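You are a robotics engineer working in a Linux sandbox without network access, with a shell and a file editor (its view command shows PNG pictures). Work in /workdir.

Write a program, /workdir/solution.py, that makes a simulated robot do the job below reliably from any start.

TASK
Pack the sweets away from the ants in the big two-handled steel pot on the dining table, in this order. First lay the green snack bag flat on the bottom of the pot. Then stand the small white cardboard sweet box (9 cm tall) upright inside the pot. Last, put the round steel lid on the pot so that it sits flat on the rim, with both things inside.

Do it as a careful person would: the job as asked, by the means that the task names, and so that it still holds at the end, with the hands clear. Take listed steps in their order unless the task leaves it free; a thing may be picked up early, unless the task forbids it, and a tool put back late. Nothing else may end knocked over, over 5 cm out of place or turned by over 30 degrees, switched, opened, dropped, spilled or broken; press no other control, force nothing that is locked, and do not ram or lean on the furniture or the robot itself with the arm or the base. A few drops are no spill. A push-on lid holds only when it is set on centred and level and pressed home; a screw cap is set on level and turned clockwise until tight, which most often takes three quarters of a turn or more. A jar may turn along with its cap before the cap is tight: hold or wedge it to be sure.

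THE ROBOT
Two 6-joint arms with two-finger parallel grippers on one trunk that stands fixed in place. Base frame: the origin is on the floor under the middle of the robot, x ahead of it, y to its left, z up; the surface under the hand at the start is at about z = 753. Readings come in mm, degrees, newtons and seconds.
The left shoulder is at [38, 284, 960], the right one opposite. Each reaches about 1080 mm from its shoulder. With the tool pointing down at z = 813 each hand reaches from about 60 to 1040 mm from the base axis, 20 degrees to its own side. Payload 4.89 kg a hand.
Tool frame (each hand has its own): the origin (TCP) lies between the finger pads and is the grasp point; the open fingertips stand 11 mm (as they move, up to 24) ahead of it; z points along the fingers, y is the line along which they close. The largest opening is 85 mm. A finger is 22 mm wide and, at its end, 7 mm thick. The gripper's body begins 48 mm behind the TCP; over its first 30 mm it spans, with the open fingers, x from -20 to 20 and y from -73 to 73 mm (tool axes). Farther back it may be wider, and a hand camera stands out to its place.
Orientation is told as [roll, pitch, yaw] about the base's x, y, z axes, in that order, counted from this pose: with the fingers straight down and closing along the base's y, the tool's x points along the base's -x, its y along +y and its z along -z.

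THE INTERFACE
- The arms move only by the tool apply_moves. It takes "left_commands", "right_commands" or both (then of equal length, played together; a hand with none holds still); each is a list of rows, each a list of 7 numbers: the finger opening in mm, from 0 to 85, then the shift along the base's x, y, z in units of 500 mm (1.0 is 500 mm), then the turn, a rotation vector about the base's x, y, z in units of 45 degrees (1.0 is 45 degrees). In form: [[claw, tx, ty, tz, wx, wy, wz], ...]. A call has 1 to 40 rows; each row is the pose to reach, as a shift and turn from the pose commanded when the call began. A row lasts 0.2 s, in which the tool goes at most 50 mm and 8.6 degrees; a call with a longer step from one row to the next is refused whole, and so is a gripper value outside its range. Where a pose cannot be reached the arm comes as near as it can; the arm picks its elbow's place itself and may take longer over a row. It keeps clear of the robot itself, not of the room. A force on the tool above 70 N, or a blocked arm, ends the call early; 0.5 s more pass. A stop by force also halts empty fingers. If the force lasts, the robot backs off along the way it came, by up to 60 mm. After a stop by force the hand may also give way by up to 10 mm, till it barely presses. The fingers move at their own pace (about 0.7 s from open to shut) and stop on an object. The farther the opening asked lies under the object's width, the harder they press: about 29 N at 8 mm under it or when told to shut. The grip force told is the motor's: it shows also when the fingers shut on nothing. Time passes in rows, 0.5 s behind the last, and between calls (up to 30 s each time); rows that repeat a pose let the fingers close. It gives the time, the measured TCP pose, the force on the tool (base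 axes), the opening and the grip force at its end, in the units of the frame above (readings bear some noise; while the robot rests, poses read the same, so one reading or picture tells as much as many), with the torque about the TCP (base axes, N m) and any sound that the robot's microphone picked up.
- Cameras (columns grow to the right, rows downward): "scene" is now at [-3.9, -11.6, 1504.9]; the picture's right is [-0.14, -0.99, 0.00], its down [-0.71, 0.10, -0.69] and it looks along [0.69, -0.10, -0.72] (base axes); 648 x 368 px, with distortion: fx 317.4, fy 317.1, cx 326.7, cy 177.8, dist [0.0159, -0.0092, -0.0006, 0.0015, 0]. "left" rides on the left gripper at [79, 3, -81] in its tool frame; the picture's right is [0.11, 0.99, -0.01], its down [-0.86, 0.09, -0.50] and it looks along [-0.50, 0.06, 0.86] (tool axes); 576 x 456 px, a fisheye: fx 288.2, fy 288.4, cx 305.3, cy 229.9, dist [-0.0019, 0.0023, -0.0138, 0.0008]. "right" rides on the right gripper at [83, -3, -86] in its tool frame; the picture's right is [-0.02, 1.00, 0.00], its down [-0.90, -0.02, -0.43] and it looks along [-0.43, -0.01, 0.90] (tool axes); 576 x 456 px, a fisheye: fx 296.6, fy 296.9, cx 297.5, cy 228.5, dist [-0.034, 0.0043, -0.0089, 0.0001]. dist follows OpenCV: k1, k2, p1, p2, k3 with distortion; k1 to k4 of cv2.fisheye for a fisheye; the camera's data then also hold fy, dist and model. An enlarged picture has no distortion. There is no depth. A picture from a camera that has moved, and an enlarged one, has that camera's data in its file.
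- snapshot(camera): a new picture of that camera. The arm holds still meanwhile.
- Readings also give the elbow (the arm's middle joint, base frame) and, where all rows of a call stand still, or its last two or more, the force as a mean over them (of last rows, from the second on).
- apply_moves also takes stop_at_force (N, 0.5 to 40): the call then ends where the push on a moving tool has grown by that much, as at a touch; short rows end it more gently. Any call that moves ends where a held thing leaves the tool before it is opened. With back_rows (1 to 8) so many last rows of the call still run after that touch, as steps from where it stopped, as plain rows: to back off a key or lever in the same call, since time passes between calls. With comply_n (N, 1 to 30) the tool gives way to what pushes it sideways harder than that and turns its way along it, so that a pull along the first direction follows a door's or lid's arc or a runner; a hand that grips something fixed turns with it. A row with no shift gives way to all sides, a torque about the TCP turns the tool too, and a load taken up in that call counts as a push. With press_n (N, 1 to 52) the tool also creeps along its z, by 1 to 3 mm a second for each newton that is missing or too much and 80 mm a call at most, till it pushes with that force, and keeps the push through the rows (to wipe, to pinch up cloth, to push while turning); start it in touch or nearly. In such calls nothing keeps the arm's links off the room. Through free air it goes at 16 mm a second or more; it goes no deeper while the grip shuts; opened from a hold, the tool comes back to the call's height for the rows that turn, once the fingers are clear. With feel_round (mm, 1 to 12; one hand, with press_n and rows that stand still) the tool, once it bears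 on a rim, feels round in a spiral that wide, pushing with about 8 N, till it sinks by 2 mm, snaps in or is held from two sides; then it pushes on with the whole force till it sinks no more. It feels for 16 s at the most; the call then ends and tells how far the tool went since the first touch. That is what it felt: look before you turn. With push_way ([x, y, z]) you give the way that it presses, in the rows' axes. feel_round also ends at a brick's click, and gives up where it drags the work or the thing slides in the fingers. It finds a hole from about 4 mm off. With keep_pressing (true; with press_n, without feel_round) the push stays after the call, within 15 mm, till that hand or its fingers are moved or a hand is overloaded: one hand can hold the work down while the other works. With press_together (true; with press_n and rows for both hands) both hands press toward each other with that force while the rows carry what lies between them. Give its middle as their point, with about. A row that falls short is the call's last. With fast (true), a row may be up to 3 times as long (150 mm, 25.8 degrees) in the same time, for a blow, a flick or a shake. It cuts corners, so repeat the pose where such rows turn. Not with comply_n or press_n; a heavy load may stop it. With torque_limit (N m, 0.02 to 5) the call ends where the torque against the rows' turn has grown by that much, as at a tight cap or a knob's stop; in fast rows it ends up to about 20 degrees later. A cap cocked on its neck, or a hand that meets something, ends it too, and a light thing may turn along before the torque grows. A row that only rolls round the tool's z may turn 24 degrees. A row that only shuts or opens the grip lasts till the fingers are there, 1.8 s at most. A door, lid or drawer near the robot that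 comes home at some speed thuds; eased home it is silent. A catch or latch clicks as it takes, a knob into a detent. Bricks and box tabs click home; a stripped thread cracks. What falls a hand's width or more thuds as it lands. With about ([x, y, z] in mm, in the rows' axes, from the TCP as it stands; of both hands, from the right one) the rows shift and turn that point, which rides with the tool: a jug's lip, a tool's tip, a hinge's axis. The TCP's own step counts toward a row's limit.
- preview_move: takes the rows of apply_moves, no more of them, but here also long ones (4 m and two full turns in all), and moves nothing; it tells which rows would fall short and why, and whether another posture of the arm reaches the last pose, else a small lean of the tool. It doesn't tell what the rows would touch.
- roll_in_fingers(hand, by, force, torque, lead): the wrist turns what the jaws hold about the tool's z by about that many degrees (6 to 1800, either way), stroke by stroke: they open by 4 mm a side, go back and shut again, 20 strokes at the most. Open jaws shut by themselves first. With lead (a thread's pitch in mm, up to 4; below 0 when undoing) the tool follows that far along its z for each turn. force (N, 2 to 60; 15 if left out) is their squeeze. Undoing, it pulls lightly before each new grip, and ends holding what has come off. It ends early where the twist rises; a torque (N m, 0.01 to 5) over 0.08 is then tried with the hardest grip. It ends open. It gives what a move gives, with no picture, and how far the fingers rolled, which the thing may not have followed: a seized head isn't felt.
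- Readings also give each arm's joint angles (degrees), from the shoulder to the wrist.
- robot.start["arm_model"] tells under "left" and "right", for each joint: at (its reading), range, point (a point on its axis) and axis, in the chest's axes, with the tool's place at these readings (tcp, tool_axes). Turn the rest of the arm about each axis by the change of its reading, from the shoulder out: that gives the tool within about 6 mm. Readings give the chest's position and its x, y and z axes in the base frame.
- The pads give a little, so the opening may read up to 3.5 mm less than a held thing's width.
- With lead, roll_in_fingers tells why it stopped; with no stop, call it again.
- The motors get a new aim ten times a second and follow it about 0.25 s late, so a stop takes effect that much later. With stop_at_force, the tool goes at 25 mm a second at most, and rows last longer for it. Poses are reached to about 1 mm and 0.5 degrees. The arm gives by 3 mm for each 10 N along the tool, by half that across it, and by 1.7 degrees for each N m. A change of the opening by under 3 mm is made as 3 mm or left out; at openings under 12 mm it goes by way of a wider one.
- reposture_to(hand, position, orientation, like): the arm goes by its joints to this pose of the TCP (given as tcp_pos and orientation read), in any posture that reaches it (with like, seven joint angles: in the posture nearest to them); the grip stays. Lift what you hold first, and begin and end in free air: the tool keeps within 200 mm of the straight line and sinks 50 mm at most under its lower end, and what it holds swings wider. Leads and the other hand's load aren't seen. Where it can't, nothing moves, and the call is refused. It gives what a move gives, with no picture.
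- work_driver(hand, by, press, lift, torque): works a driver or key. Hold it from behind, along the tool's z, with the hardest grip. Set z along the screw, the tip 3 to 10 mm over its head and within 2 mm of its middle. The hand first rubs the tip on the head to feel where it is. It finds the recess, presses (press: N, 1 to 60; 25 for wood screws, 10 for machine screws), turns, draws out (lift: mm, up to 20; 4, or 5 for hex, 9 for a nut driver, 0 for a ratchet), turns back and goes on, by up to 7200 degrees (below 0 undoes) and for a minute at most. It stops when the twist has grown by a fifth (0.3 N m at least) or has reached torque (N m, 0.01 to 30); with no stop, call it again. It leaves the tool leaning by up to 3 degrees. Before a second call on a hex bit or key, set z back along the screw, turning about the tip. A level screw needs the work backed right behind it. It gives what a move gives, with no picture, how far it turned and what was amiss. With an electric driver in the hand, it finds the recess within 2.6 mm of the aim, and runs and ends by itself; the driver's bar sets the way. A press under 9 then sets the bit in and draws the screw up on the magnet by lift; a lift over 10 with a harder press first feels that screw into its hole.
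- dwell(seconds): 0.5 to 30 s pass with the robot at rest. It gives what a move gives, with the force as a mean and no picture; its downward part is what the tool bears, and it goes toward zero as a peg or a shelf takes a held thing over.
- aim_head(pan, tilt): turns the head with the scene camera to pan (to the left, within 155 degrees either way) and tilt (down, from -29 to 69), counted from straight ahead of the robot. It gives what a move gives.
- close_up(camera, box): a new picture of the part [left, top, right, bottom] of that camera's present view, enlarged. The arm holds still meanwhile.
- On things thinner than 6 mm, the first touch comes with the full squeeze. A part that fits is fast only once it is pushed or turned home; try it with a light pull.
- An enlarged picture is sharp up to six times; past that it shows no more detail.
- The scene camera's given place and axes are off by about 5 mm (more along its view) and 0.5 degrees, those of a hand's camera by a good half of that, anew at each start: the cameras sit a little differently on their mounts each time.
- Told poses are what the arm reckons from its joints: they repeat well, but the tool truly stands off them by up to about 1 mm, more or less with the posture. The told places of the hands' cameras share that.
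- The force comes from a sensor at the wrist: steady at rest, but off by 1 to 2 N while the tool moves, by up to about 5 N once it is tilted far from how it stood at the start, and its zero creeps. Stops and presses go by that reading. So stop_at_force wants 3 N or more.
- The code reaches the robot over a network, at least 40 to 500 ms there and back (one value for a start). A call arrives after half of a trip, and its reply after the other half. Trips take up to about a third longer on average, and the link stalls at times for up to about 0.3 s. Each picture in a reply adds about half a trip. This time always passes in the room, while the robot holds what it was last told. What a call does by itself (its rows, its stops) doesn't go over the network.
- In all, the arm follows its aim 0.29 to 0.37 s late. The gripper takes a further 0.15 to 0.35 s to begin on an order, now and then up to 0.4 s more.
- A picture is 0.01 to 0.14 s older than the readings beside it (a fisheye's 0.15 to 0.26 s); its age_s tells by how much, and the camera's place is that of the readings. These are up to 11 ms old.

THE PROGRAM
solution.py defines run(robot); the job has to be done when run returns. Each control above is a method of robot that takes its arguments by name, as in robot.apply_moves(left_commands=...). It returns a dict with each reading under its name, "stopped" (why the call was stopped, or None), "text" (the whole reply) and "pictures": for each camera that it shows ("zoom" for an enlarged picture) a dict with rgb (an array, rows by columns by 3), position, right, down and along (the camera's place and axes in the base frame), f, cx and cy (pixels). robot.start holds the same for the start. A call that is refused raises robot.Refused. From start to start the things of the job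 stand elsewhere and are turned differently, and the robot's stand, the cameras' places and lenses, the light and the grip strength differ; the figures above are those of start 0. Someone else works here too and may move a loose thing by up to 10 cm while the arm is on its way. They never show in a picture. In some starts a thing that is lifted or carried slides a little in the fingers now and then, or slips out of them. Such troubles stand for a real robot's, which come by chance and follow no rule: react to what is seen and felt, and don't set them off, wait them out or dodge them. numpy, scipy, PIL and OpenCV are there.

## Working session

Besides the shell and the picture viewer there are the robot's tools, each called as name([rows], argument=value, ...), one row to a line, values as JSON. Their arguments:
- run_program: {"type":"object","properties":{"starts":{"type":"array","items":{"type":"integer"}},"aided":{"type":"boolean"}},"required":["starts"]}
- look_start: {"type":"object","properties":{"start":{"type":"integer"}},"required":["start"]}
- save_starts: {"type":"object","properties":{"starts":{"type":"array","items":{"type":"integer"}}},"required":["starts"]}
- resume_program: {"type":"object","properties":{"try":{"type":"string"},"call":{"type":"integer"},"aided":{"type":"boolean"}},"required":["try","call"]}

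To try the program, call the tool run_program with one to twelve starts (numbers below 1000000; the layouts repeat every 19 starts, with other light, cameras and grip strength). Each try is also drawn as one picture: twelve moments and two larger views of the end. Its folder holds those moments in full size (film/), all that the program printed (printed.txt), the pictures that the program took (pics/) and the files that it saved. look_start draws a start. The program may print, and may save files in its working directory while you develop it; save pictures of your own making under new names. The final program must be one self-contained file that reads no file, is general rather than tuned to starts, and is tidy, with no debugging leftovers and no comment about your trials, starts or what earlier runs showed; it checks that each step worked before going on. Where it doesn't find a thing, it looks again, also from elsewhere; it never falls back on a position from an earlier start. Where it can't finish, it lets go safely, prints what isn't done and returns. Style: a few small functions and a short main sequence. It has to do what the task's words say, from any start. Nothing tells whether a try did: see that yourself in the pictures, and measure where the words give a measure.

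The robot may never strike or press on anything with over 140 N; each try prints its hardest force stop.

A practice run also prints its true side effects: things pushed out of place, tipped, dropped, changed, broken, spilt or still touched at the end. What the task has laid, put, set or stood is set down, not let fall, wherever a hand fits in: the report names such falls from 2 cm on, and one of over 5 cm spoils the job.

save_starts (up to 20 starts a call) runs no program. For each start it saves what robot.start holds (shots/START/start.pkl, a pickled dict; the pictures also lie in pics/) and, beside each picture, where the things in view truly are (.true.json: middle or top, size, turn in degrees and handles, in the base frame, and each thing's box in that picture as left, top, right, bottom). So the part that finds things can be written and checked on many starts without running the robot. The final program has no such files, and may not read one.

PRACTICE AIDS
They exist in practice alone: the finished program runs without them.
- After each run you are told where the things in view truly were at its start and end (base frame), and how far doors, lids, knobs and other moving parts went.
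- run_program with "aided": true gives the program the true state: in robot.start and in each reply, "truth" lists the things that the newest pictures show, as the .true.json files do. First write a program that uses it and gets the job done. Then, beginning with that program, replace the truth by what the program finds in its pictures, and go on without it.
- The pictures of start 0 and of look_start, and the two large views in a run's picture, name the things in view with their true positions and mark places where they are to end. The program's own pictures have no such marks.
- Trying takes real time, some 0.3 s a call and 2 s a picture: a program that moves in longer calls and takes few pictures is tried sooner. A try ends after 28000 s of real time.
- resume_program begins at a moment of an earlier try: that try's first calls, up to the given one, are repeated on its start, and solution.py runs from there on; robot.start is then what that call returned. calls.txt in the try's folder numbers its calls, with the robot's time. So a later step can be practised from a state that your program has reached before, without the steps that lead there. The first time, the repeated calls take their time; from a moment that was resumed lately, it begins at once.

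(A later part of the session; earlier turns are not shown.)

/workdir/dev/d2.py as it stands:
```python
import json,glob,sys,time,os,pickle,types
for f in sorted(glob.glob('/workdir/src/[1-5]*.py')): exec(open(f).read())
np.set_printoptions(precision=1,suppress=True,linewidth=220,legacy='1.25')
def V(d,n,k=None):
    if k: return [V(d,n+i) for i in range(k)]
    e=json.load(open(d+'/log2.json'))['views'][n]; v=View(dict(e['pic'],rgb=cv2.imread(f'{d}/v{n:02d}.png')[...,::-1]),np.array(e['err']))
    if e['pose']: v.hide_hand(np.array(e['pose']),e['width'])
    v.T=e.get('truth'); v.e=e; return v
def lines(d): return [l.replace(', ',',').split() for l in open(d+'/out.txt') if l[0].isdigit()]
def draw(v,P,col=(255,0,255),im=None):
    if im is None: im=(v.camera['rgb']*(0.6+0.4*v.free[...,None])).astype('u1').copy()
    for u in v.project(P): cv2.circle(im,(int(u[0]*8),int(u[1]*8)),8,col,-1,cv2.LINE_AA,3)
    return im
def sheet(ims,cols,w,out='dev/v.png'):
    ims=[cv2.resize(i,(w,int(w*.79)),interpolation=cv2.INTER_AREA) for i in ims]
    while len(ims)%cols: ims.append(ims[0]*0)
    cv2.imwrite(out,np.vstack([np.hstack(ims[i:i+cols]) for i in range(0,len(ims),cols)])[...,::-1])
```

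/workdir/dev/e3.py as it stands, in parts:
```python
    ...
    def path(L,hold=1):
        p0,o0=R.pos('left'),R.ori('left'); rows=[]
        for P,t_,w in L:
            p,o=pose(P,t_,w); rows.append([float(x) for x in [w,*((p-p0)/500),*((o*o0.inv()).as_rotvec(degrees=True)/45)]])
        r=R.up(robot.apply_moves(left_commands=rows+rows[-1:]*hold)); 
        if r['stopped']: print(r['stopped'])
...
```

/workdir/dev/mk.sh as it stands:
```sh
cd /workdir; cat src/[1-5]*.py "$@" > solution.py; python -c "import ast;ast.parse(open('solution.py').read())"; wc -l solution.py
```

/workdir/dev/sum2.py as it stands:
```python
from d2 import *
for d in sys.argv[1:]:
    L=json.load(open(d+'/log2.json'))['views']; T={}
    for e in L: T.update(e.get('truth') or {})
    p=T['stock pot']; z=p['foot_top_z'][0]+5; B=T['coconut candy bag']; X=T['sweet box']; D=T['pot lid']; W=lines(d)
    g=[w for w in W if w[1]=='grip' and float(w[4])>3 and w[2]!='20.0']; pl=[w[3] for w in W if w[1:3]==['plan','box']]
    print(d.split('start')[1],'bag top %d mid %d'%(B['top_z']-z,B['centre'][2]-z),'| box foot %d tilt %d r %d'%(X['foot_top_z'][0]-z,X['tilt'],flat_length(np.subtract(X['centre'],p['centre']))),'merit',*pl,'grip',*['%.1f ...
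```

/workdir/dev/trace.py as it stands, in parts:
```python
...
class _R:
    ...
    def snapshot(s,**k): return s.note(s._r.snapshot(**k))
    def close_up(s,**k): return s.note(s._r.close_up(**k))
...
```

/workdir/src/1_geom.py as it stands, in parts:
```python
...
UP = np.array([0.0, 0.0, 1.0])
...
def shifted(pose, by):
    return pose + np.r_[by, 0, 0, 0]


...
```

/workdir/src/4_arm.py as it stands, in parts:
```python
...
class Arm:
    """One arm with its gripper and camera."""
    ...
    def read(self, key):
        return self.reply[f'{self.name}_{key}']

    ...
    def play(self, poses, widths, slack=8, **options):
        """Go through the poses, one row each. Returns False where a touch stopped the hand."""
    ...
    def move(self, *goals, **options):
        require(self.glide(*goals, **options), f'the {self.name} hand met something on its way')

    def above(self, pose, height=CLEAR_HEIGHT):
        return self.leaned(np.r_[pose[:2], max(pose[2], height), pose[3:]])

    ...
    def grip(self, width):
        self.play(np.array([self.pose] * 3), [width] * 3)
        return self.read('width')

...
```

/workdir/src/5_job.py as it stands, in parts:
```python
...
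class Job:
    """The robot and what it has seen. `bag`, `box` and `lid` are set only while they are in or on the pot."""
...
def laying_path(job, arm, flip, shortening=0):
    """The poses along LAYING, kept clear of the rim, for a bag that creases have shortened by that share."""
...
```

resume_program(try="041_start98", call=53, aided=true)

```text
start 98: the program ran to its end; ended at 139 s after 8 calls; force stops 0; side effects: snack bag is still touched; picture: runs/042_start98/film.png
truly, at the start (base frame, mm): coconut candy bag middle [479.0, -9.0, 770.0]; sweet box middle [458.0, -116.0, 799.0], turned 163.0 degrees; pot lid middle [507.0, 264.0, 778.0], turned 95.0 degrees; stock pot middle [781.0, 158.0, 831.0], turned 99.0 degrees; vitamin tub middle [638.0, -179.0, 928.0], turned 145.0 degrees; milk powder tin middle [642.0, -182.0, 833.0], turned 144.0 degrees; tea glass middle [739.0, -69.0, 811.0], turned 82.0 degrees; tea box middle [471.0, -284.0, 796.0], turned 112.0 degrees; small glass middle [477.0, -353.0, 799.0], turned 83.0 degrees
truly, at the end (base frame, mm): coconut candy bag middle [745.0, 163.0, 832.0]; stock pot top [781.0, 158.0, 761.0], turned 99.0 degrees; sweet box middle [458.0, -116.0, 799.0], turned 163.0 degrees; pot lid middle [507.0, 264.0, 778.0], turned 95.0 degrees; stock pot middle [781.0, 158.0, 831.0], turned 99.0 degrees; tea glass middle [739.0, -69.0, 811.0], turned 82.0 degrees; vitamin tub middle [638.0, -179.0, 928.0], turned 145.0 degrees; milk powder tin middle [642.0, -182.0, 833.0], turned 144.0 degrees; omelette plate middle [889.0, -191.0, 769.0], turned 96.0 degrees; small glass middle [477.0, -353.0, 799.0], turned 83.0 degrees; china spoon middle [1027.0, -120.0, 763.0], turned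 -40.0 degrees; rice tub middle [1157.0, 216.0, 809.0], turned 105.0 degrees; dining chair middle [762.0, 248.0, 509.0], turned 5.0 degrees; tea box middle [471.0, -284.0, 796.0], turned 112.0 degrees
held [746. 152. 836.  -1.   0. 101.] 0.0 [0.3, 0.1, 0.1] ([727.0, 155.0, 797.0], 843.0)
open32 [746. 152. 836.  -1.   0. 101.] 32.0 [0.1, 0.2, 0.3] ([731.0, 167.0, 790.0], 829.0)
up55 [746. 151. 890.  -1.   0. 101.] 32.0 [-0.7, 0.0, 0.0] ([745.0, 163.0, 832.0], 891.0)
```

View /workdir/runs/042_start98/s.png

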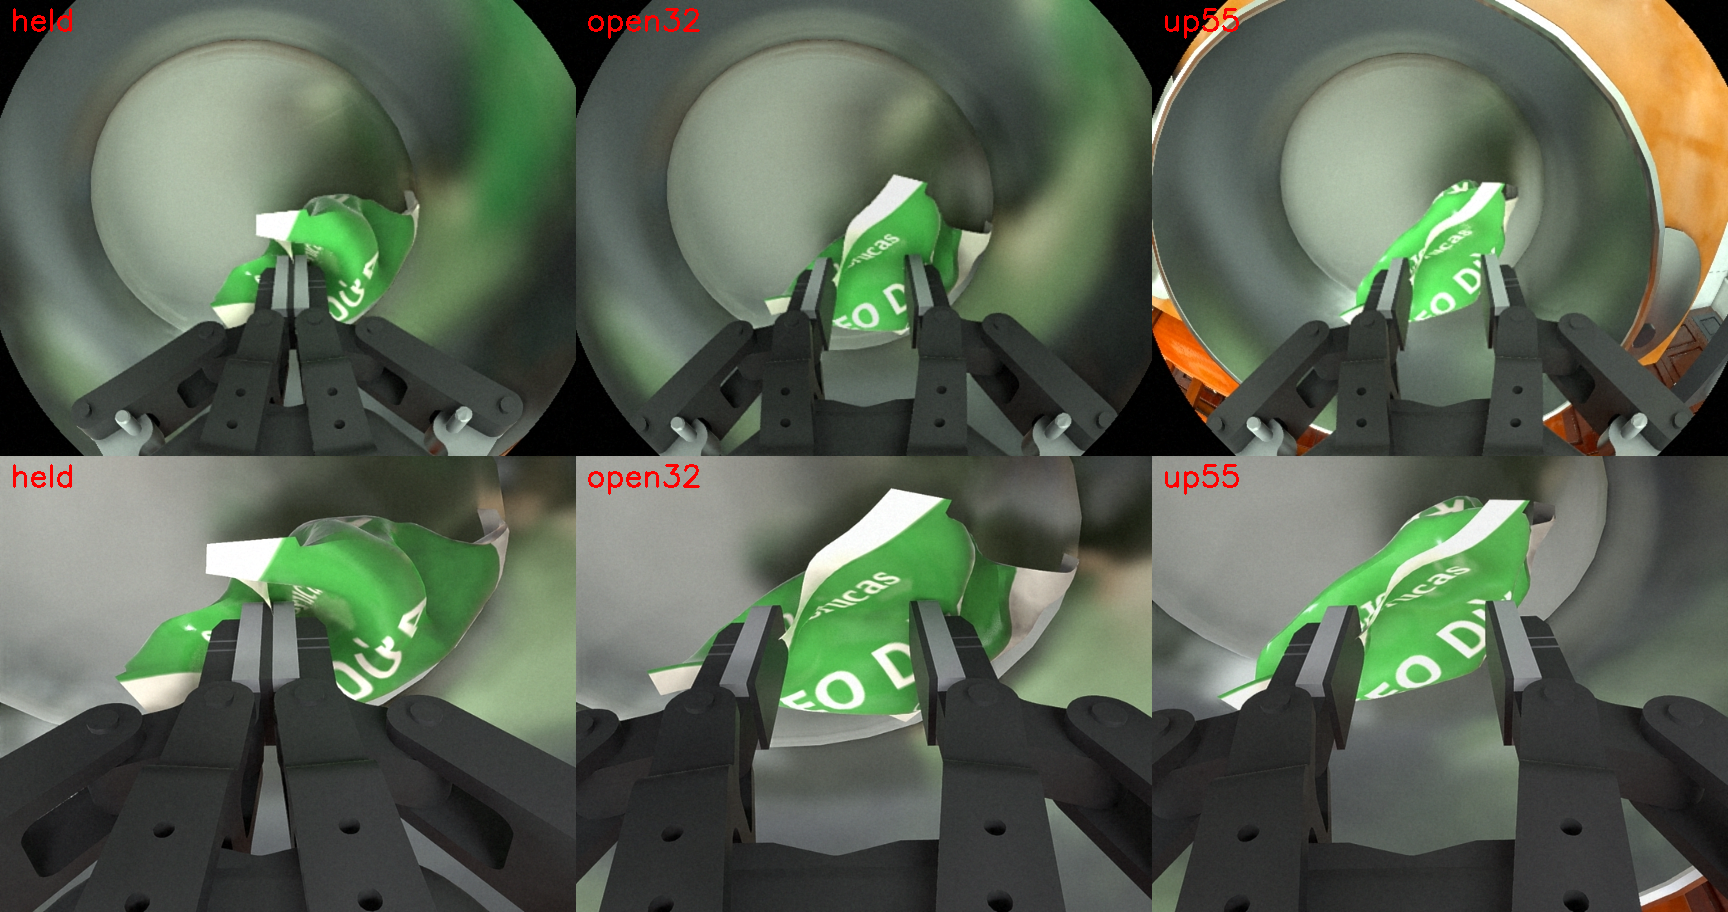

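```bash
cd /workdir && python - <<'EOF'
import json,numpy as np
L=json.load(open('runs/041_start98/log2.json'))
for p in L['poses']:
    if 112<=p[0]<=136: print(p[0],p[1],len(p[2]),p[2][0],p[2][-1],p[3])
P=[p for p in L['poses'] if p[0]==129][0]
print(P[2])
open('dev/x_stuck.py','w').write('''
P=np.array(%r)
def run(robot):
    arm=Arm(robot,'left'); arm.width=0
    ims=[]
    def shot(t):
        r=robot.snapshot(camera='left'); im=r['pictures']['left']['rgb'][...,::-1].copy()
        b=[x for x in r.get('truth') or [] if 'bag' in x['name'] and 'centre' in x]
        print(t,np.round(arm.pose),arm.read('ft_force'),b and (b[0]['centre'],b[0]['top_z'],b[0]['corners']))
        cv2.putText(im,t,(10,30),0,1,(0,0,255),2); ims.append(cv2.resize(im,None,fx=.7,fy=.7))
    shot('0')
    for i in range(0,len(P),3):
        arm.play(P[i:i+3],[0]*len(P[i:i+3])); shot(str(i+3))
    while len(ims)%%4: ims.append(ims[0]*0)
    cv2.imwrite('s.png',np.vstack([np.hstack(ims[i:i+4]) for i in range(0,len(ims),4)]))
'''%P[2])
EOF
sh dev/mk.sh dev/x_stuck.py
```

```text
112 left 6 [469.5, 74.1, 790.6, -52.1, -0.2, 6.5] [472.3, 55.2, 790.4, -52.0, 0.0, 6.1] 32.0
115 left 12 [472.0, 57.4, 790.0, -52.0, 0.0, 6.1] [471.2, 65.6, 787.2, -52.0, 0.0, 6.1] 0
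118 left 8 [471.7, 63.3, 800.9, -51.7, -0.2, 6.1] [475.1, 28.9, 906.5, -36.0, 0.0, 6.1] 0.0
120 left 26 [475.7, 29.5, 934.5, -36.2, 0.0, 6.1] [756.9, 153.7, 1076.5, -36.0, -0.0, 101.5] 0.0
126 left 6 [758.0, 154.2, 1055.4, -35.8, 0.1, 101.3] [767.0, 155.7, 946.8, -35.0, 0.0, 101.5] 0.0
129 left 19 [777.7, 157.6, 943.0, -35.2, -0.1, 101.7] [745.9, 151.4, 835.1, -1.0, 0.0, 101.5] 0.0
133 left 3 [745.4, 151.3, 836.1, -0.7, 0.2, 101.4] [745.4, 151.3, 836.1, -0.7, 0.2, 101.4] 32
135 left 7 [745.6, 151.4, 843.9, -0.7, 0.2, 101.4] [745.6, 151.4, 891.0, -0.7, 0.2, 101.4] 32.0
[[777.7, 157.6, 943.0, -35.2, -0.1, 101.7], [788.3, 159.8, 940.0, -34.9, -0.1, 101.6], [799.0, 162.1, 937.0, -34.7, -0.1, 101.6], [809.7, 164.3, 934.0, -34.5, -0.0, 101.6], [820.4, 166.5, 931.0, -34.2, -0.0, 101.5], [831.0, 168.7, 928.0, -34.0, 0.0, 101.5], [832.0, 168.9, 919.0, -34.0, 0.0, 101.5], [820.9, 166.7, 915.3, -34.0, 0.0, 101.5], [809.8, 164.4, 911.7, -34.0, 0.0, 101.5], [798.7, 162.2, 908.0, -34.0, 0.0, 101.5], [788.7, 160.1, 904.0, -32.7, 0.0, 101.5], [778.7, 158.1, 899.9, -31.3, -0.0, 101.5], [768.7, 156.1, 895.9, -30.0, 0.0, 101.5], [761.2, 154.6, 888.4, -24.0, 0.0, 101.5], [753.7, 153.0, 881.0, -18.0, 0.0, 101.5], [750.8, 152.4, 869.4, -13.0, 0.0, 101.5], [747.9, 151.9, 857.9, -8.0, 0.0, 101.5], [746.9, 151.6, 846.5, -4.5, 0.0, 101.5], [745.9, 151.4, 835.1, -1.0, 0.0, 101.5]]
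991 solution.py
```

resume_program(try="041_start98", call=52, aided=true)

```text
start 98: the program ran to its end; ended at 140 s after 15 calls; force stops 0; side effects: snack bag is still touched; picture: runs/043_start98/film.png
truly, at the start (base frame, mm): coconut candy bag middle [479.0, -9.0, 770.0]; sweet box middle [458.0, -116.0, 799.0], turned 163.0 degrees; pot lid middle [507.0, 264.0, 778.0], turned 95.0 degrees; stock pot middle [781.0, 158.0, 831.0], turned 99.0 degrees; vitamin tub middle [638.0, -179.0, 928.0], turned 145.0 degrees; milk powder tin middle [642.0, -182.0, 833.0], turned 144.0 degrees; tea glass middle [739.0, -69.0, 811.0], turned 82.0 degrees; tea box middle [471.0, -284.0, 796.0], turned 112.0 degrees; small glass middle [477.0, -353.0, 799.0], turned 83.0 degrees
truly, at the end (base frame, mm): coconut candy bag middle [724.0, 158.0, 797.0]; stock pot top [781.0, 158.0, 761.0], turned 99.0 degrees; sweet box middle [458.0, -116.0, 799.0], turned 163.0 degrees; pot lid middle [507.0, 264.0, 778.0], turned 95.0 degrees; stock pot middle [781.0, 158.0, 831.0], turned 99.0 degrees; tea glass middle [739.0, -69.0, 811.0], turned 82.0 degrees; milk powder tin middle [642.0, -182.0, 833.0], turned 144.0 degrees; vitamin tub middle [638.0, -179.0, 928.0], turned 145.0 degrees; omelette plate middle [889.0, -191.0, 769.0], turned 96.0 degrees; dining chair middle [762.0, 248.0, 509.0], turned 5.0 degrees; china spoon middle [1027.0, -120.0, 763.0], turned -40.0 degrees; small glass middle [477.0, -353.0, 799.0], turned 83.0 degrees; rice tub middle [1157.0, 216.0, 809.0], turned 105.0 degrees; tea box middle [471.0, -284.0, 796.0], turned 112.0 degrees
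0 [767. 156. 946. -35.  -0. 102.] [-1.5, 1.7, 0.1] ([756.0, 161.0, 882.0], 941.0, [[706.0, 117.0, 827.0], [778.0, 102.0, 941.0], [803.0, 202.0, 939.0], [736.0, 222.0, 823.0]])
3 [799. 163. 938. -34.   0. 102.] [-1.9, 1.6, -0.3] ([785.0, 168.0, 874.0], 933.0, [[733.0, 124.0, 822.0], [809.0, 109.0, 933.0], [835.0, 209.0, 929.0], [764.0, 228.0, 816.0]])
6 [831. 168. 927. -34.  -0. 101.] [-1.9, 1.7, 0.3] ([818.0, 174.0, 864.0], 923.0, [[765.0, 131.0, 812.0], [841.0, 115.0, 923.0], [868.0, 214.0, 919.0], [796.0, 235.0, 807.0]])
9 [810. 164. 912. -34.   0. 101.] [-1.6, 1.6, -0.3] ([795.0, 169.0, 849.0], 908.0, [[741.0, 125.0, 799.0], [820.0, 111.0, 908.0], [847.0, 210.0, 902.0], [773.0, 229.0, 791.0]])
12 [779. 158. 900. -31.   0. 102.] [-1.4, 1.6, -0.2] ([761.0, 162.0, 839.0], 898.0, [[702.0, 118.0, 794.0], [789.0, 105.0, 898.0], [817.0, 202.0, 888.0], [735.0, 221.0, 782.0]])
15 [754. 153. 881. -18.  -0. 102.] [-0.9, 1.4, 0.0] ([731.0, 156.0, 817.0], 875.0, [[687.0, 108.0, 778.0], [761.0, 99.0, 875.0], [784.0, 199.0, 866.0], [700.0, 215.0, 762.0]])
18 [747. 152. 846.  -4.   0. 101.] [-0.7, 0.4, 0.7] ([729.0, 154.0, 802.0], 855.0, [[685.0, 113.0, 785.0], [763.0, 114.0, 855.0], [782.0, 174.0, 827.0], [706.0, 216.0, 765.0]])
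21 [746. 152. 835.  -1.   0. 101.] [-0.5, 0.0, 0.2] ([724.0, 158.0, 797.0], 840.0, [[680.0, 123.0, 783.0], [761.0, 108.0, 839.0], [783.0, 168.0, 811.0], [702.0, 227.0, 763.0]])
```

```bash
cd /workdir && cat > dev/hang.py <<'EOF'
import json,numpy as np,sys,os
for d in sys.argv[1:]:
    if not os.path.exists(d+'/log2.json'): continue
    L=json.load(open(d+'/log2.json'))
    pot=None; out=[]; first=None
    for i,v in enumerate(L['views']):
        t=v.get('truth') or {}
        if 'stock pot' in t: pot=np.array(t['stock pot']['centre'])
        b=t.get('coconut candy bag')
        if b and first is None and v['pose'] is not None and 'corners' in b: first=np.array(b['corners'])
        if b and pot is not None and b['centre'][2]>930 and 'corners' in b and v['pose'] is None:
            c=np.array(b['corners']); o=np.argsort(c[:,2]); lo=c[o[:2]].mean(0); hi=c[o[2:]].mean(0)
            u=pot[:2]/np.linalg.norm(pot[:2])
            out.append('v%d out %.0f side %.0f drop %.0f held %s'%(i,(lo-hi)[:2]@u,(lo-hi)[:2]@[-u[1],u[0]],hi[2]-lo[2],sorted(o[2:].tolist()))); break
    pl=[l for l in open(d+'/out.txt') if 'plan bag' in l]
    print(d.split('/')[-1],*out,pl and pl[0].split()[4],pl and pl[0].split()[-1])
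EOF
python dev/hang.py runs/02[4-9]_* runs/030_* runs/040_* runs/041_*
```

```text
027_start48 v18 out 32 side -5 drop 131 held [0, 3] left 1
027_start50 v18 out 45 side 10 drop 126 held [0, 1] left 1
027_start51 v28 out -28 side 2 drop 114 held [1, 2] right 1
027_start55 right 1
027_start57 v18 out 71 side -16 drop 113 held [0, 3] right 1
027_start58 v93 out 2 side -89 drop 16 held [0, 3] left 1
027_start61 v18 out 33 side 4 drop 131 held [0, 1] left 1
028_start46 v18 out 31 side -8 drop 126 held [0, 3] right 1
028_start48 v18 out 40 side -12 drop 126 held [0, 3] left 1
028_start50 v18 out 46 side 5 drop 126 held [0, 1] left 1
028_start53 v18 out -4 side -126 drop 106 held [2, 3] left 1
028_start56 v18 out 28 side -7 drop 132 held [0, 1] left 1
028_start57 v18 out 28 side -7 drop 132 held [0, 1] right 1
028_start58 v18 out 47 side -4 drop 127 held [0, 1] left 1
028_start61 v18 out -26 side -143 drop 86 held [2, 3] left 1
029_start40 v18 out 72 side -3 drop 114 held [0, 3] left 1
029_start41 v18 out 33 side -2 drop 130 held [0, 1] left 1
029_start43 v18 out 17 side 3 drop 129 held [0, 1] right 1
029_start44 v18 out 73 side 65 drop 92 held [0, 1] left 1
029_start45 v18 out 44 side 16 drop 126 held [0, 1] right 1
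029_start47 v18 out 40 side 2 drop 128 held [0, 1] left 1
029_start49 v18 out 56 side 8 drop 123 held [0, 3] right 1
029_start51 v18 out 43 side -15 drop 126 held [0, 3] right 1
029_start52 v18 out 38 side -15 drop 128 held [0, 1] left 1
029_start54 v18 out 66 side -5 drop 117 held [0, 1] left 1
030_start64 v18 out 35 side 33 drop 125 held [0, 1] right 1
030_start67 v18 out 42 side 18 drop 125 held [0, 1] left 1
030_start69 v18 out 39 side -12 drop 126 held [0, 3] left 1
030_start70 v18 out 73 side -47 drop 100 held [0, 3] right 1
030_start73 v18 out 52 side 12 drop 124 held [0, 1] left 1
030_start74 v18 out 56 side 28 drop 114 held [0, 1] right 1
030_start75 v18 out 14 side -7 drop 77 held [0, 1] left 1
030_start78 v18 out 31 side -16 drop 132 held [0, 3] left 1
030_start79 v18 out 29 side -12 drop 128 held [0, 1] left 1
030_start82 v18 out 31 side -12 drop 127 held [0, 1] left 1
040_start76 v18 out 31 side -12 drop 132 held [0, 3] right 1
040_start77 v18 out 42 side 13 drop 126 held [0, 1] left 1
040_start80 v18 out 46 side -0 drop 126 held [0, 1] left 1
040_start81 v18 out 21 side -3 drop 132 held [0, 1] right 1
040_start83 v18 out 22 side -10 drop 127 held [0, 3] right 1
040_start84 v18 out 60 side 6 drop 117 held [0, 3] right 1
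040_start85 v18 out 46 side -10 drop 126 held [0, 3] left 1
040_start87 v18 out 46 side 5 drop 125 held [0, 3] right 1
040_start90 v18 out 58 side 9 drop 118 held [0, 1] left 1
040_start91 v18 out 61 side 0 drop 118 held [0, 1] left 1
040_start97 v18 out 30 side -17 drop 131 held [0, 3] left 1
040_start98 v18 out 46 side 5 drop 127 held [0, 1] left 1
041_start101 v18 out 39 side 11 drop 128 held [0, 1] left 1
041_start105 v18 out 37 side -2 drop 129 held [0, 3] left 1
041_start107 v18 out 62 side -20 drop 116 held [0, 3] left 1
041_start108 v18 out 24 side 10 drop 131 held [0, 1] right 1
041_start111 v18 out 39 side -25 drop 125 held [0, 3] left 1
041_start112 v18 out 60 side 4 drop 120 held [0, 3] right 1
041_start113 v18 out 35 side 18 drop 130 held [0, 1] left 1
041_start116 v18 out -22 side -7 drop 120 held [1, 2] left 1
041_start120 v18 out 56 side -2 drop 122 held [0, 1] left 1
041_start131 v18 out 7 side -4 drop 79 held [0, 3] right 1
041_start139 v18 out 52 side -3 drop 124 held [0, 1] left 1
041_start98 v18 out -31 side 29 drop 122 held [1, 2] left 1
```

```bash
cd /workdir && python -c "
import cv2,numpy as np
rows=[]
for d,ns in [('027_start51',(27,28,32)),('041_start116',(17,18,22)),('030_start75',(17,18,22)),('041_start131',(17,18,22)),('041_start120',(17,18,22))]:
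    ims=[cv2.resize(cv2.imread(f'runs/{d}/v{n:02d}.png'),(w,340)) for n,w in zip(ns,(430,580,430))]
    r=np.hstack(ims); cv2.putText(r,d,(10,30),0,.8,(0,0,255),2); rows.append(r)
cv2.imwrite('dev/v.png',np.vstack(rows))
"; cd dev; python sum2.py ../runs/041_*
```

```text
101 bag top 32 mid 15 | box foot 0 tilt 0 r 78 merit 2.9 grip 5.9/20.5 | lid off 2.2 dz 97 tilt 0 minconf 0.85
105 bag top 28 mid 14 | box foot 0 tilt 0 r 80 merit 10.7 grip 5.3/21.0 | lid off 1.0 dz 97 tilt 0 minconf 0.91
107 bag top 28 mid 14 | box foot 0 tilt 0 r 79 merit 8.1 grip 5.6/18.8 | lid off 1.0 dz 96 tilt 0 minconf 0.77
108 bag top 39 mid 13 | box foot -5 tilt 90 r 347 merit 12.1 -17.5 -17.4 -16.8 -16.6 -16.5 -16.9 -17.3 -17.3 -17.4 -17.4 -17.3 -17.3 -17.4 -16.9 -16.9 -16.7 -17.3 -16.8 -17.3 grip 5.7/17.2 5.1/17.3 5.1/17.9 5.1/17.7 5.2/17.1 5.1/17.7 5.1/17.2 5.1/17.5 5.1/17.8 5.1/18.0 5.1/17.8 5.1/18.5 5.1/17.8 5.1/17.7 5.1/17.7 5.1/17.7 5.1/17.3 5.1/17.6 | lid off 271.1 dz -54 tilt 0 minconf 0.83
111 bag top 33 mid 16 | box foot 0 tilt 0 r 74 merit 14.9 grip 5.6/20.4 | lid off 0.0 dz 96 tilt 0 minconf 0.82
112 bag top 30 mid 15 | box foot 0 tilt 0 r 80 merit 7.0 grip 5.5/22.7 | lid off 1.0 dz 97 tilt 0 minconf 0.89
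113 bag top 38 mid 15 | box foot 0 tilt 0 r 67 merit 16.2 grip 5.6/17.4 | lid off 1.0 dz 97 tilt 0 minconf 0.79
116 bag top 57 mid 24 | box foot 0 tilt 0 r 60 merit 16.7 grip 5.9/26.2 | lid off 2.2 dz 97 tilt 0 minconf 0.86
120 bag top 33 mid 16 | box foot 0 tilt 0 r 76 merit 4.3 grip 6.0/21.8 | lid off 1.4 dz 97 tilt 0 minconf 0.82
131 bag top 37 mid 15 | box foot 0 tilt 0 r 82 merit 6.1 grip 4.9/17.7 | lid off 1.0 dz 97 tilt 0 minconf 0.94
139 bag top 30 mid 15 | box foot -755 tilt 90 r 666 merit 3.4 grip 6.0/17.8 | lid off 279.9 dz -53 tilt 0 minconf 0.9
98 bag top 358 mid 300 | box foot -5 tilt 0 r 423 merit grip | lid off 293.8 dz -53 tilt 0 minconf 0.78
```

View /workdir/dev/v.png

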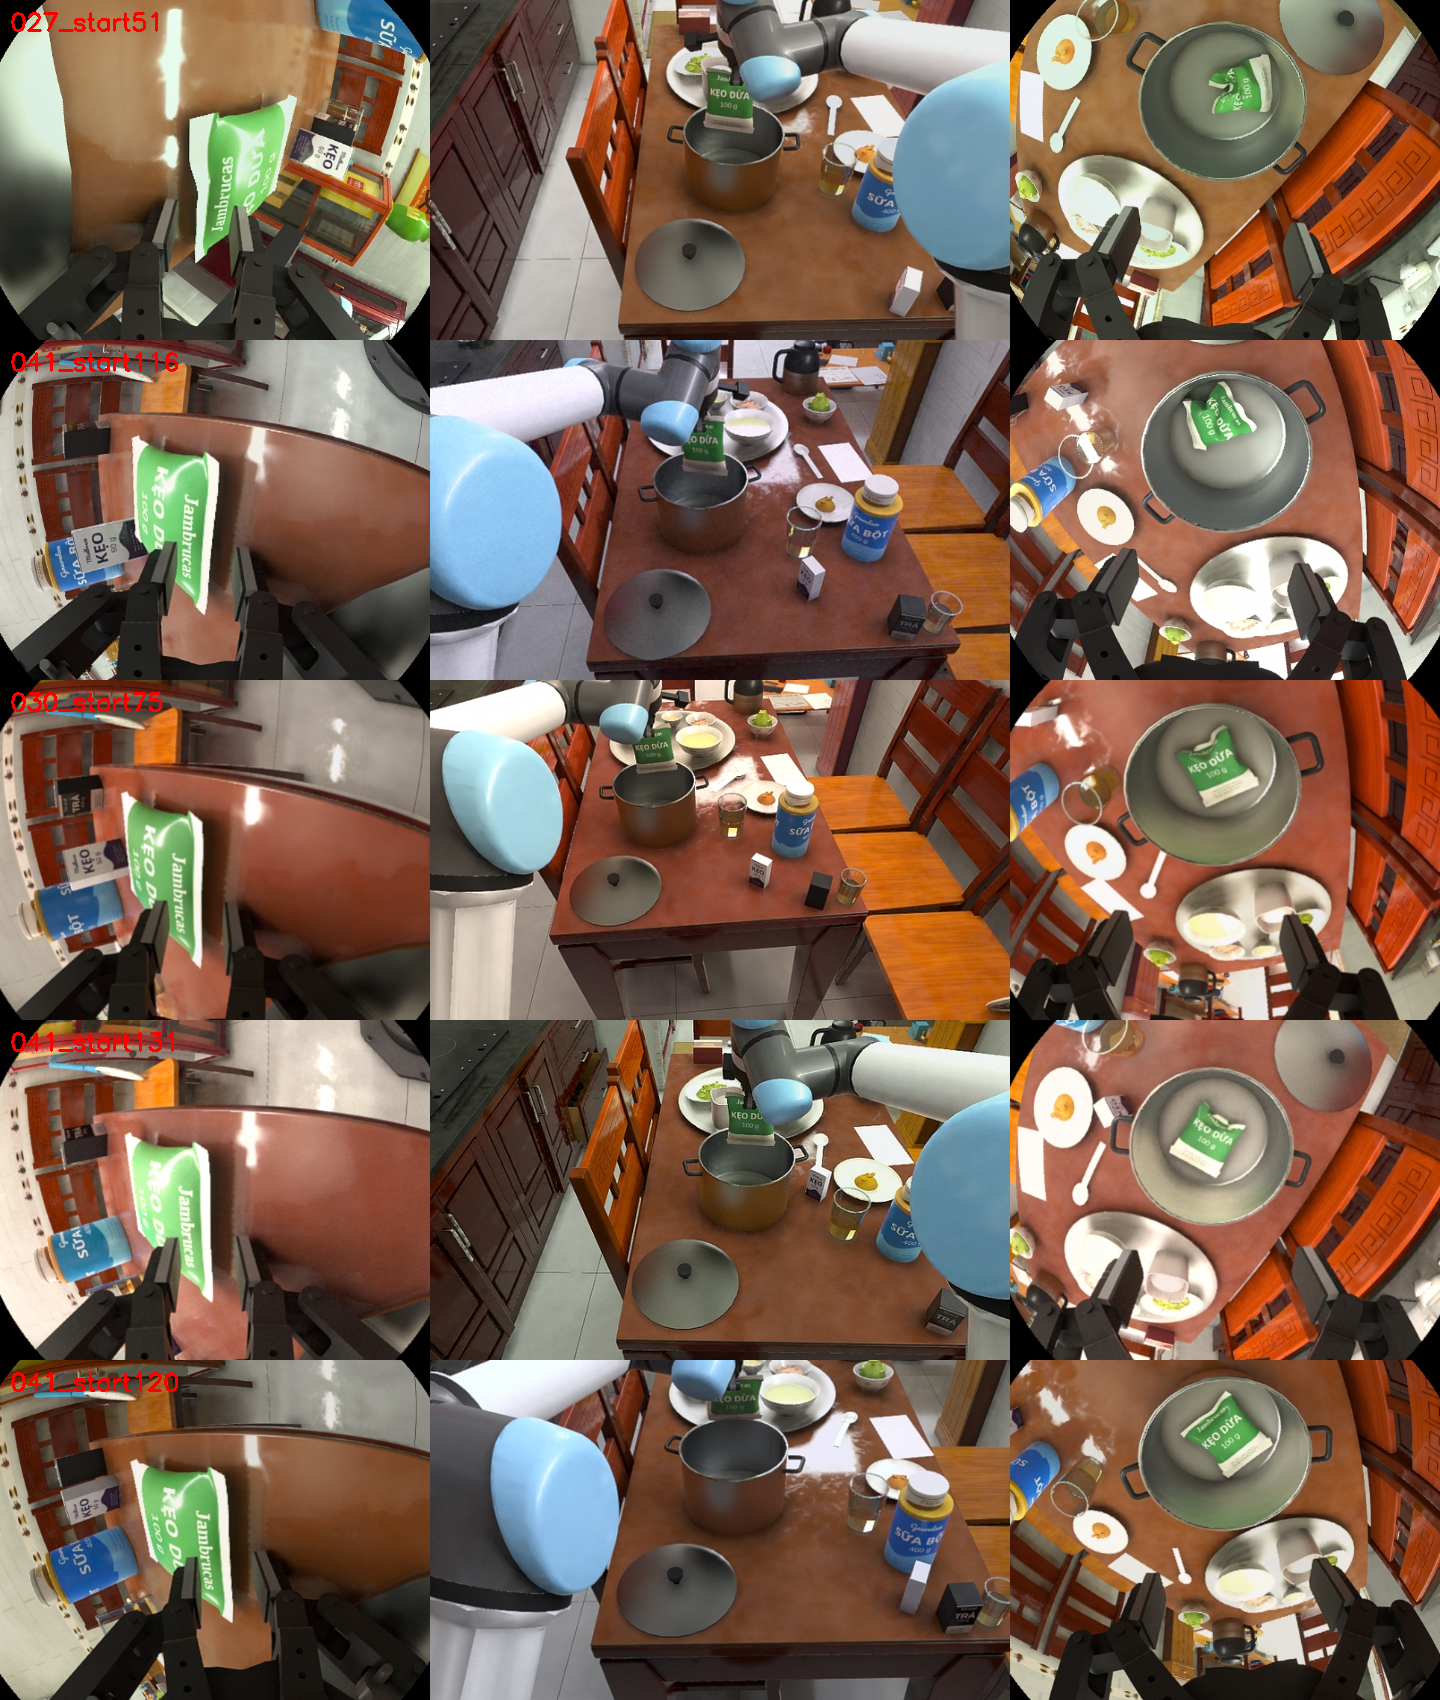

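```bash
cd /workdir && python - <<'EOF'
import json,numpy as np
L=json.load(open('runs/041_start98/log2.json'))
P=[p[2] for p in L['poses'] if p[0] in (112,115,118,120)][-4:]
open('dev/x_stuck.py','w').write('''
P=[np.array(p) for p in %r]
def run(robot):
    arm=Arm(robot,'left'); arm.width=32
    ims=[]
    def shot(t):
        r=robot.close_up(camera='left',box=[130,110,470,380]); im=cv2.resize(r['pictures']['zoom']['rgb'][...,::-1],(430,340))
        b=[x for x in r.get('truth') or [] if 'bag' in x['name'] and 'centre' in x]
        print(t,np.round(arm.pose),arm.read('width'),b and (b[0]['centre'],b[0]['top_z'],np.int32(b[0]['corners']).tolist()))
        cv2.putText(im,t,(10,30),0,1,(0,0,255),2); ims.append(im)
    arm.play(P[0],[32]*6); shot('in')
    W=[26, 26, 20, 20, 14, 14, 8, 8, 0, 0, 0, 0]
    for i in (0,4,8): arm.play(P[1][i:i+4],W[i:i+4]); shot('w%%d'%%W[i+3])
    for i in (0,2,4,6): arm.play(P[2][i:i+2],[0]*2); shot('lift%%d'%%i)
    for i,j in ((0,2),(2,6),(6,16),(16,26)): arm.play(P[3][i:j],[0]*(j-i)); shot('go%%d'%%j)
    while len(ims)%%4: ims.append(ims[0]*0)
    cv2.imwrite('s.png',np.vstack([np.hstack(ims[i:i+4]) for i in range(0,len(ims),4)]))
'''%P)
EOF
sh dev/mk.sh dev/x_stuck.py
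```

```text
993 solution.py
```

resume_program(try="041_start98", call=46, aided=true)

```text
start 98: the program ran to its end; ended at 135 s after 24 calls; force stops 0; side effects: snack bag is still touched; picture: runs/044_start98/film.png
truly, at the start (base frame, mm): coconut candy bag middle [479.0, -9.0, 770.0]; sweet box middle [458.0, -116.0, 799.0], turned 163.0 degrees; pot lid middle [507.0, 264.0, 778.0], turned 95.0 degrees; stock pot middle [781.0, 158.0, 831.0], turned 99.0 degrees; vitamin tub middle [638.0, -179.0, 928.0], turned 145.0 degrees; milk powder tin middle [642.0, -182.0, 833.0], turned 144.0 degrees; tea glass middle [739.0, -69.0, 811.0], turned 82.0 degrees; tea box middle [471.0, -284.0, 796.0], turned 112.0 degrees; small glass middle [477.0, -353.0, 799.0], turned 83.0 degrees
truly, at the end (base frame, mm): coconut candy bag middle [790.0, 170.0, 1010.0]; stock pot top [781.0, 158.0, 761.0], turned 99.0 degrees; sweet box middle [458.0, -116.0, 799.0], turned 163.0 degrees; pot lid middle [507.0, 264.0, 778.0], turned 95.0 degrees; stock pot middle [781.0, 158.0, 831.0], turned 99.0 degrees; tea glass middle [739.0, -69.0, 811.0], turned 82.0 degrees; vitamin tub middle [638.0, -179.0, 928.0], turned 145.0 degrees; small glass middle [477.0, -353.0, 799.0], turned 83.0 degrees; milk powder tin middle [642.0, -182.0, 833.0], turned 144.0 degrees; tea box middle [471.0, -284.0, 796.0], turned 112.0 degrees
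in [472.  55. 790. -52.   0.   6.] 32.0 ([479.0, -9.0, 770.0], 784.0, [[415, 50, 774], [435, -84, 772], [543, -68, 772], [523, 66, 774]])
w20 [472.  60. 789. -52.  -0.   6.] 20.0 ([479.0, -10.0, 771.0], 785.0, [[416, 50, 776], [434, -84, 770], [542, -70, 770], [524, 64, 776]])
w8 [471.  64. 788. -52.  -0.   6.] 7.2 ([479.0, -11.0, 771.0], 785.0, [[416, 49, 779], [434, -85, 768], [542, -70, 768], [524, 63, 779]])
w0 [471.  66. 787. -52.   0.   6.] 0.4 ([480.0, -8.0, 771.0], 785.0, [[417, 51, 779], [435, -83, 769], [543, -68, 769], [525, 66, 777]])
lift0 [472.  62. 814. -52.  -0.   6.] 0.4 ([487.0, -8.0, 780.0], 809.0, [[419, 41, 805], [449, -83, 758], [555, -57, 761], [523, 67, 806]])
lift2 [472.  58. 842. -52.  -0.   6.] 0.4 ([484.0, -5.0, 795.0], 836.0, [[418, 38, 832], [445, -72, 758], [551, -49, 762], [522, 63, 830]])
lift4 [474.  44. 874. -44.   0.   6.] 0.4 ([482.0, -4.0, 812.0], 866.0, [[420, 28, 863], [438, -56, 758], [546, -35, 762], [524, 50, 861]])
lift6 [475.  29. 906. -36.   0.   6.] 0.4 ([480.0, -8.0, 838.0], 897.0, [[422, 17, 897], [432, -47, 776], [540, -31, 779], [526, 36, 892]])
go2 [476.  29. 963. -36.   0.   6.] 0.4 ([477.0, -3.0, 894.0], 957.0, [[425, 20, 957], [423, -37, 835], [531, -23, 829], [527, 35, 947]])
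go6 [ 476.   30. 1077.  -36.    0.    6.] 0.4 ([472.0, -5.0, 1011.0], 1072.0, [[411, -41, 960], [519, -34, 944], [528, 34, 1057], [428, 29, 1072]])
go16 [ 623.   94. 1077.  -25.   -0.   56.] 0.4 ([641.0, 77.0, 1006.0], 1068.0, [[592, 58, 1068], [627, 13, 949], [688, 103, 938], [649, 141, 1059]])
go26 [ 757.  154. 1076.  -36.    0.  101.] 0.0 ([787.0, 170.0, 1010.0], 1068.0, [[737, 196, 1066], [772, 106, 1057], [834, 137, 945], [795, 238, 957]])
```

View /workdir/runs/044_start98/s.png

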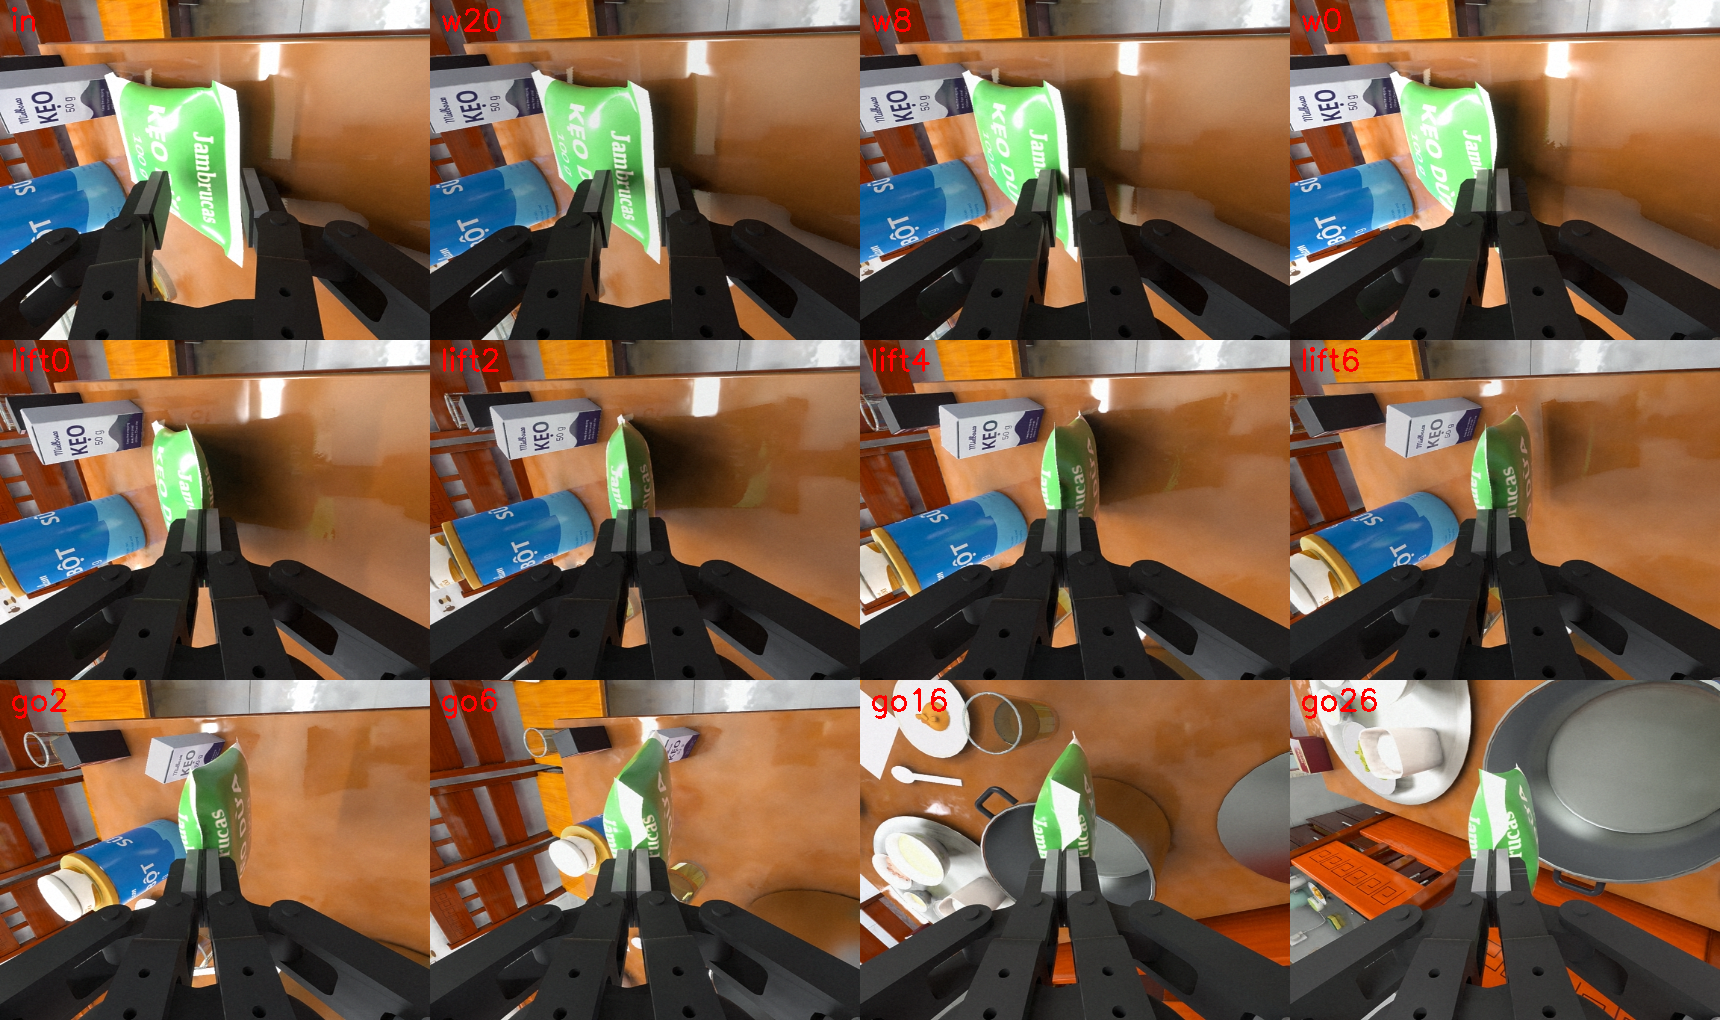

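```bash
cd /workdir && python - <<'EOF'
s=open('dev/x_stuck.py').read()
a=s.index("    arm.play(P[0]"); b=s.index("    while len")
open('dev/x_stuck_full.py','w').write(s)
s=s[:a]+"    shot('lifted')\n    arm.play(P[3],[0]*26); shot('over'); shot('over2'); robot.dwell(seconds=1); shot('over3')\n"+s[b:]
open('dev/x_stuck.py','w').write(s)
EOF
sh dev/mk.sh dev/x_stuck.py
```

```text
990 solution.py
```

resume_program(try="041_start98", call=49, aided=true)

```text
start 98: the program ran to its end; ended at 129 s after 6 calls; force stops 0; side effects: snack bag is still touched; picture: runs/045_start98/film.png
truly, at the start (base frame, mm): coconut candy bag middle [479.0, -9.0, 770.0]; sweet box middle [458.0, -116.0, 799.0], turned 163.0 degrees; pot lid middle [507.0, 264.0, 778.0], turned 95.0 degrees; stock pot middle [781.0, 158.0, 831.0], turned 99.0 degrees; vitamin tub middle [638.0, -179.0, 928.0], turned 145.0 degrees; milk powder tin middle [642.0, -182.0, 833.0], turned 144.0 degrees; tea glass middle [739.0, -69.0, 811.0], turned 82.0 degrees; tea box middle [471.0, -284.0, 796.0], turned 112.0 degrees; small glass middle [477.0, -353.0, 799.0], turned 83.0 degrees
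truly, at the end (base frame, mm): coconut candy bag middle [769.0, 156.0, 1000.0]; stock pot top [781.0, 158.0, 761.0], turned 99.0 degrees; sweet box middle [458.0, -116.0, 799.0], turned 163.0 degrees; pot lid middle [507.0, 264.0, 778.0], turned 95.0 degrees; stock pot middle [781.0, 158.0, 831.0], turned 99.0 degrees; tea glass middle [739.0, -69.0, 811.0], turned 82.0 degrees; vitamin tub middle [638.0, -179.0, 928.0], turned 145.0 degrees; small glass middle [477.0, -353.0, 799.0], turned 83.0 degrees; milk powder tin middle [642.0, -182.0, 833.0], turned 144.0 degrees; tea box middle [471.0, -284.0, 796.0], turned 112.0 degrees
lifted [476.  30. 906. -36.   0.   6.] 0.0 ([476.0, 0.0, 833.0], 897.0, [[420, 16, 897], [425, -28, 769], [534, -15, 770], [528, 32, 894]])
over [ 756.  154. 1077.  -36.    0.  102.] 0.0 ([759.0, 153.0, 1001.0], 1067.0, [[734, 208, 940], [759, 102, 932], [783, 99, 1053], [758, 208, 1057]])
over2 [ 756.  154. 1077.  -36.    0.  102.] 0.0 ([758.0, 153.0, 1002.0], 1068.0, [[733, 208, 940], [758, 102, 932], [783, 99, 1053], [758, 208, 1057]])
over3 [ 756.  154. 1077.  -36.    0.  102.] 0.0 ([764.0, 155.0, 1001.0], 1067.0, [[746, 212, 938], [777, 98, 1064], [782, 99, 1053], [758, 208, 1058]])
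```

View /workdir/runs/045_start98/s.png

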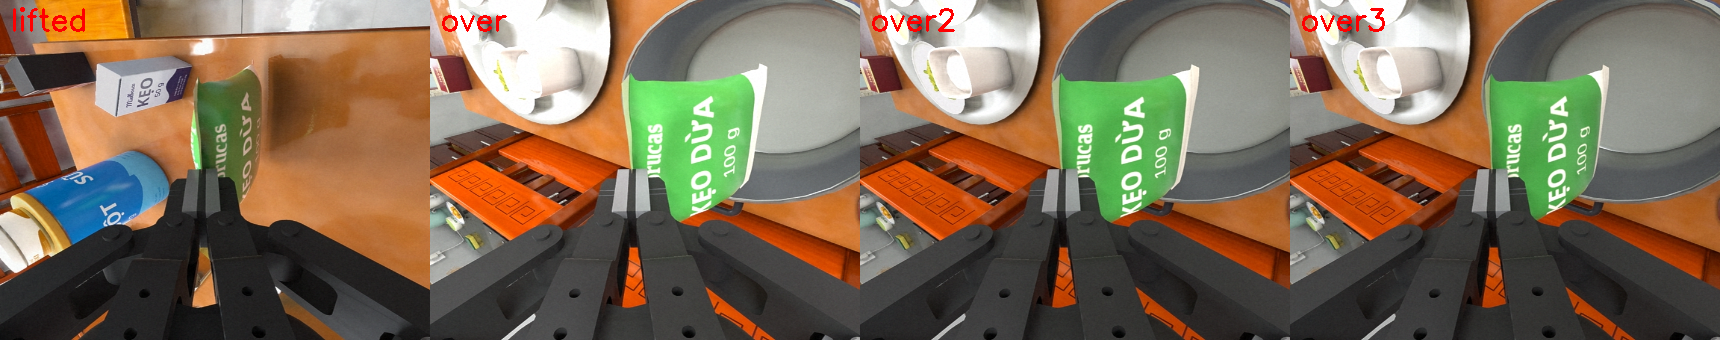

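```bash
cd /workdir && cat > dev/x_stuck.py <<'EOF'

MIRROR=[(10,200,0),(10,160,0),(35,140,0),(15,126,0),(-12,113,0),(-32,96,0),(-44,72,0),(-50,45,0)]
def run(robot):
    global LAYING
    job=Job(robot); arm=[a for a in job.arms if a.read('width')<5][0]; arm.width=0
    ims=[]; T={}
    def shot(t):
        r=robot.snapshot(camera=arm.name); im=cv2.resize(r['pictures'][arm.name]['rgb'][...,::-1],(430,340))
        T.update({x['name']:x for x in r.get('truth') or [] if 'centre' in x}); b=T['coconut candy bag']
        print(t,np.round(arm.pose),b['centre'],b['top_z'],np.int32(b['corners']).tolist())
        cv2.putText(im,t,(10,30),0,1,(0,0,255),2); ims.append(im)
    shot('0')
    c=np.array(T['stock pot']['centre']); job.table=c[2]-75; job.pot=np.r_[c[:2],c[2]+75,117.5]
    LAYING=MIRROR
    P=laying_path(job,arm,1)
    for i,p in enumerate(P):
        arm.move(p,step=12); shot(str(MIRROR[i]))
    arm.grip(32); shot('open')
    arm.move(shifted(arm.pose,55*UP),step=8); shot('up')
    arm.move(arm.above(arm.pose)); shot('up2')
    while len(ims)%4: ims.append(ims[0]*0)
    cv2.imwrite('s.png',np.vstack([np.hstack(ims[i:i+4]) for i in range(0,len(ims),4)]))
EOF
sh dev/mk.sh dev/x_stuck.py; grep -n close_up runs/041_start116/calls.txt runs/027_start51/calls.txt | head -12
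```

```text
998 solution.py
runs/041_start116/calls.txt:4:4 6.9 s close_up
runs/041_start116/calls.txt:51:51 124.7 s close_up
runs/041_start116/calls.txt:57:57 140.6 s close_up
runs/041_start116/calls.txt:81:81 202.3 s close_up
runs/041_start116/calls.txt:89:89 227.1 s close_up
runs/041_start116/calls.txt:112:112 277.5 s close_up
runs/041_start116/calls.txt:119:119 296.9 s close_up
runs/027_start51/calls.txt:4:4 7.9 s close_up
runs/027_start51/calls.txt:48:48 107.7 s close_up
runs/027_start51/calls.txt:75:75 174.4 s close_up
runs/027_start51/calls.txt:81:81 191.3 s close_up
runs/027_start51/calls.txt:90:90 213.0 s close_up
```

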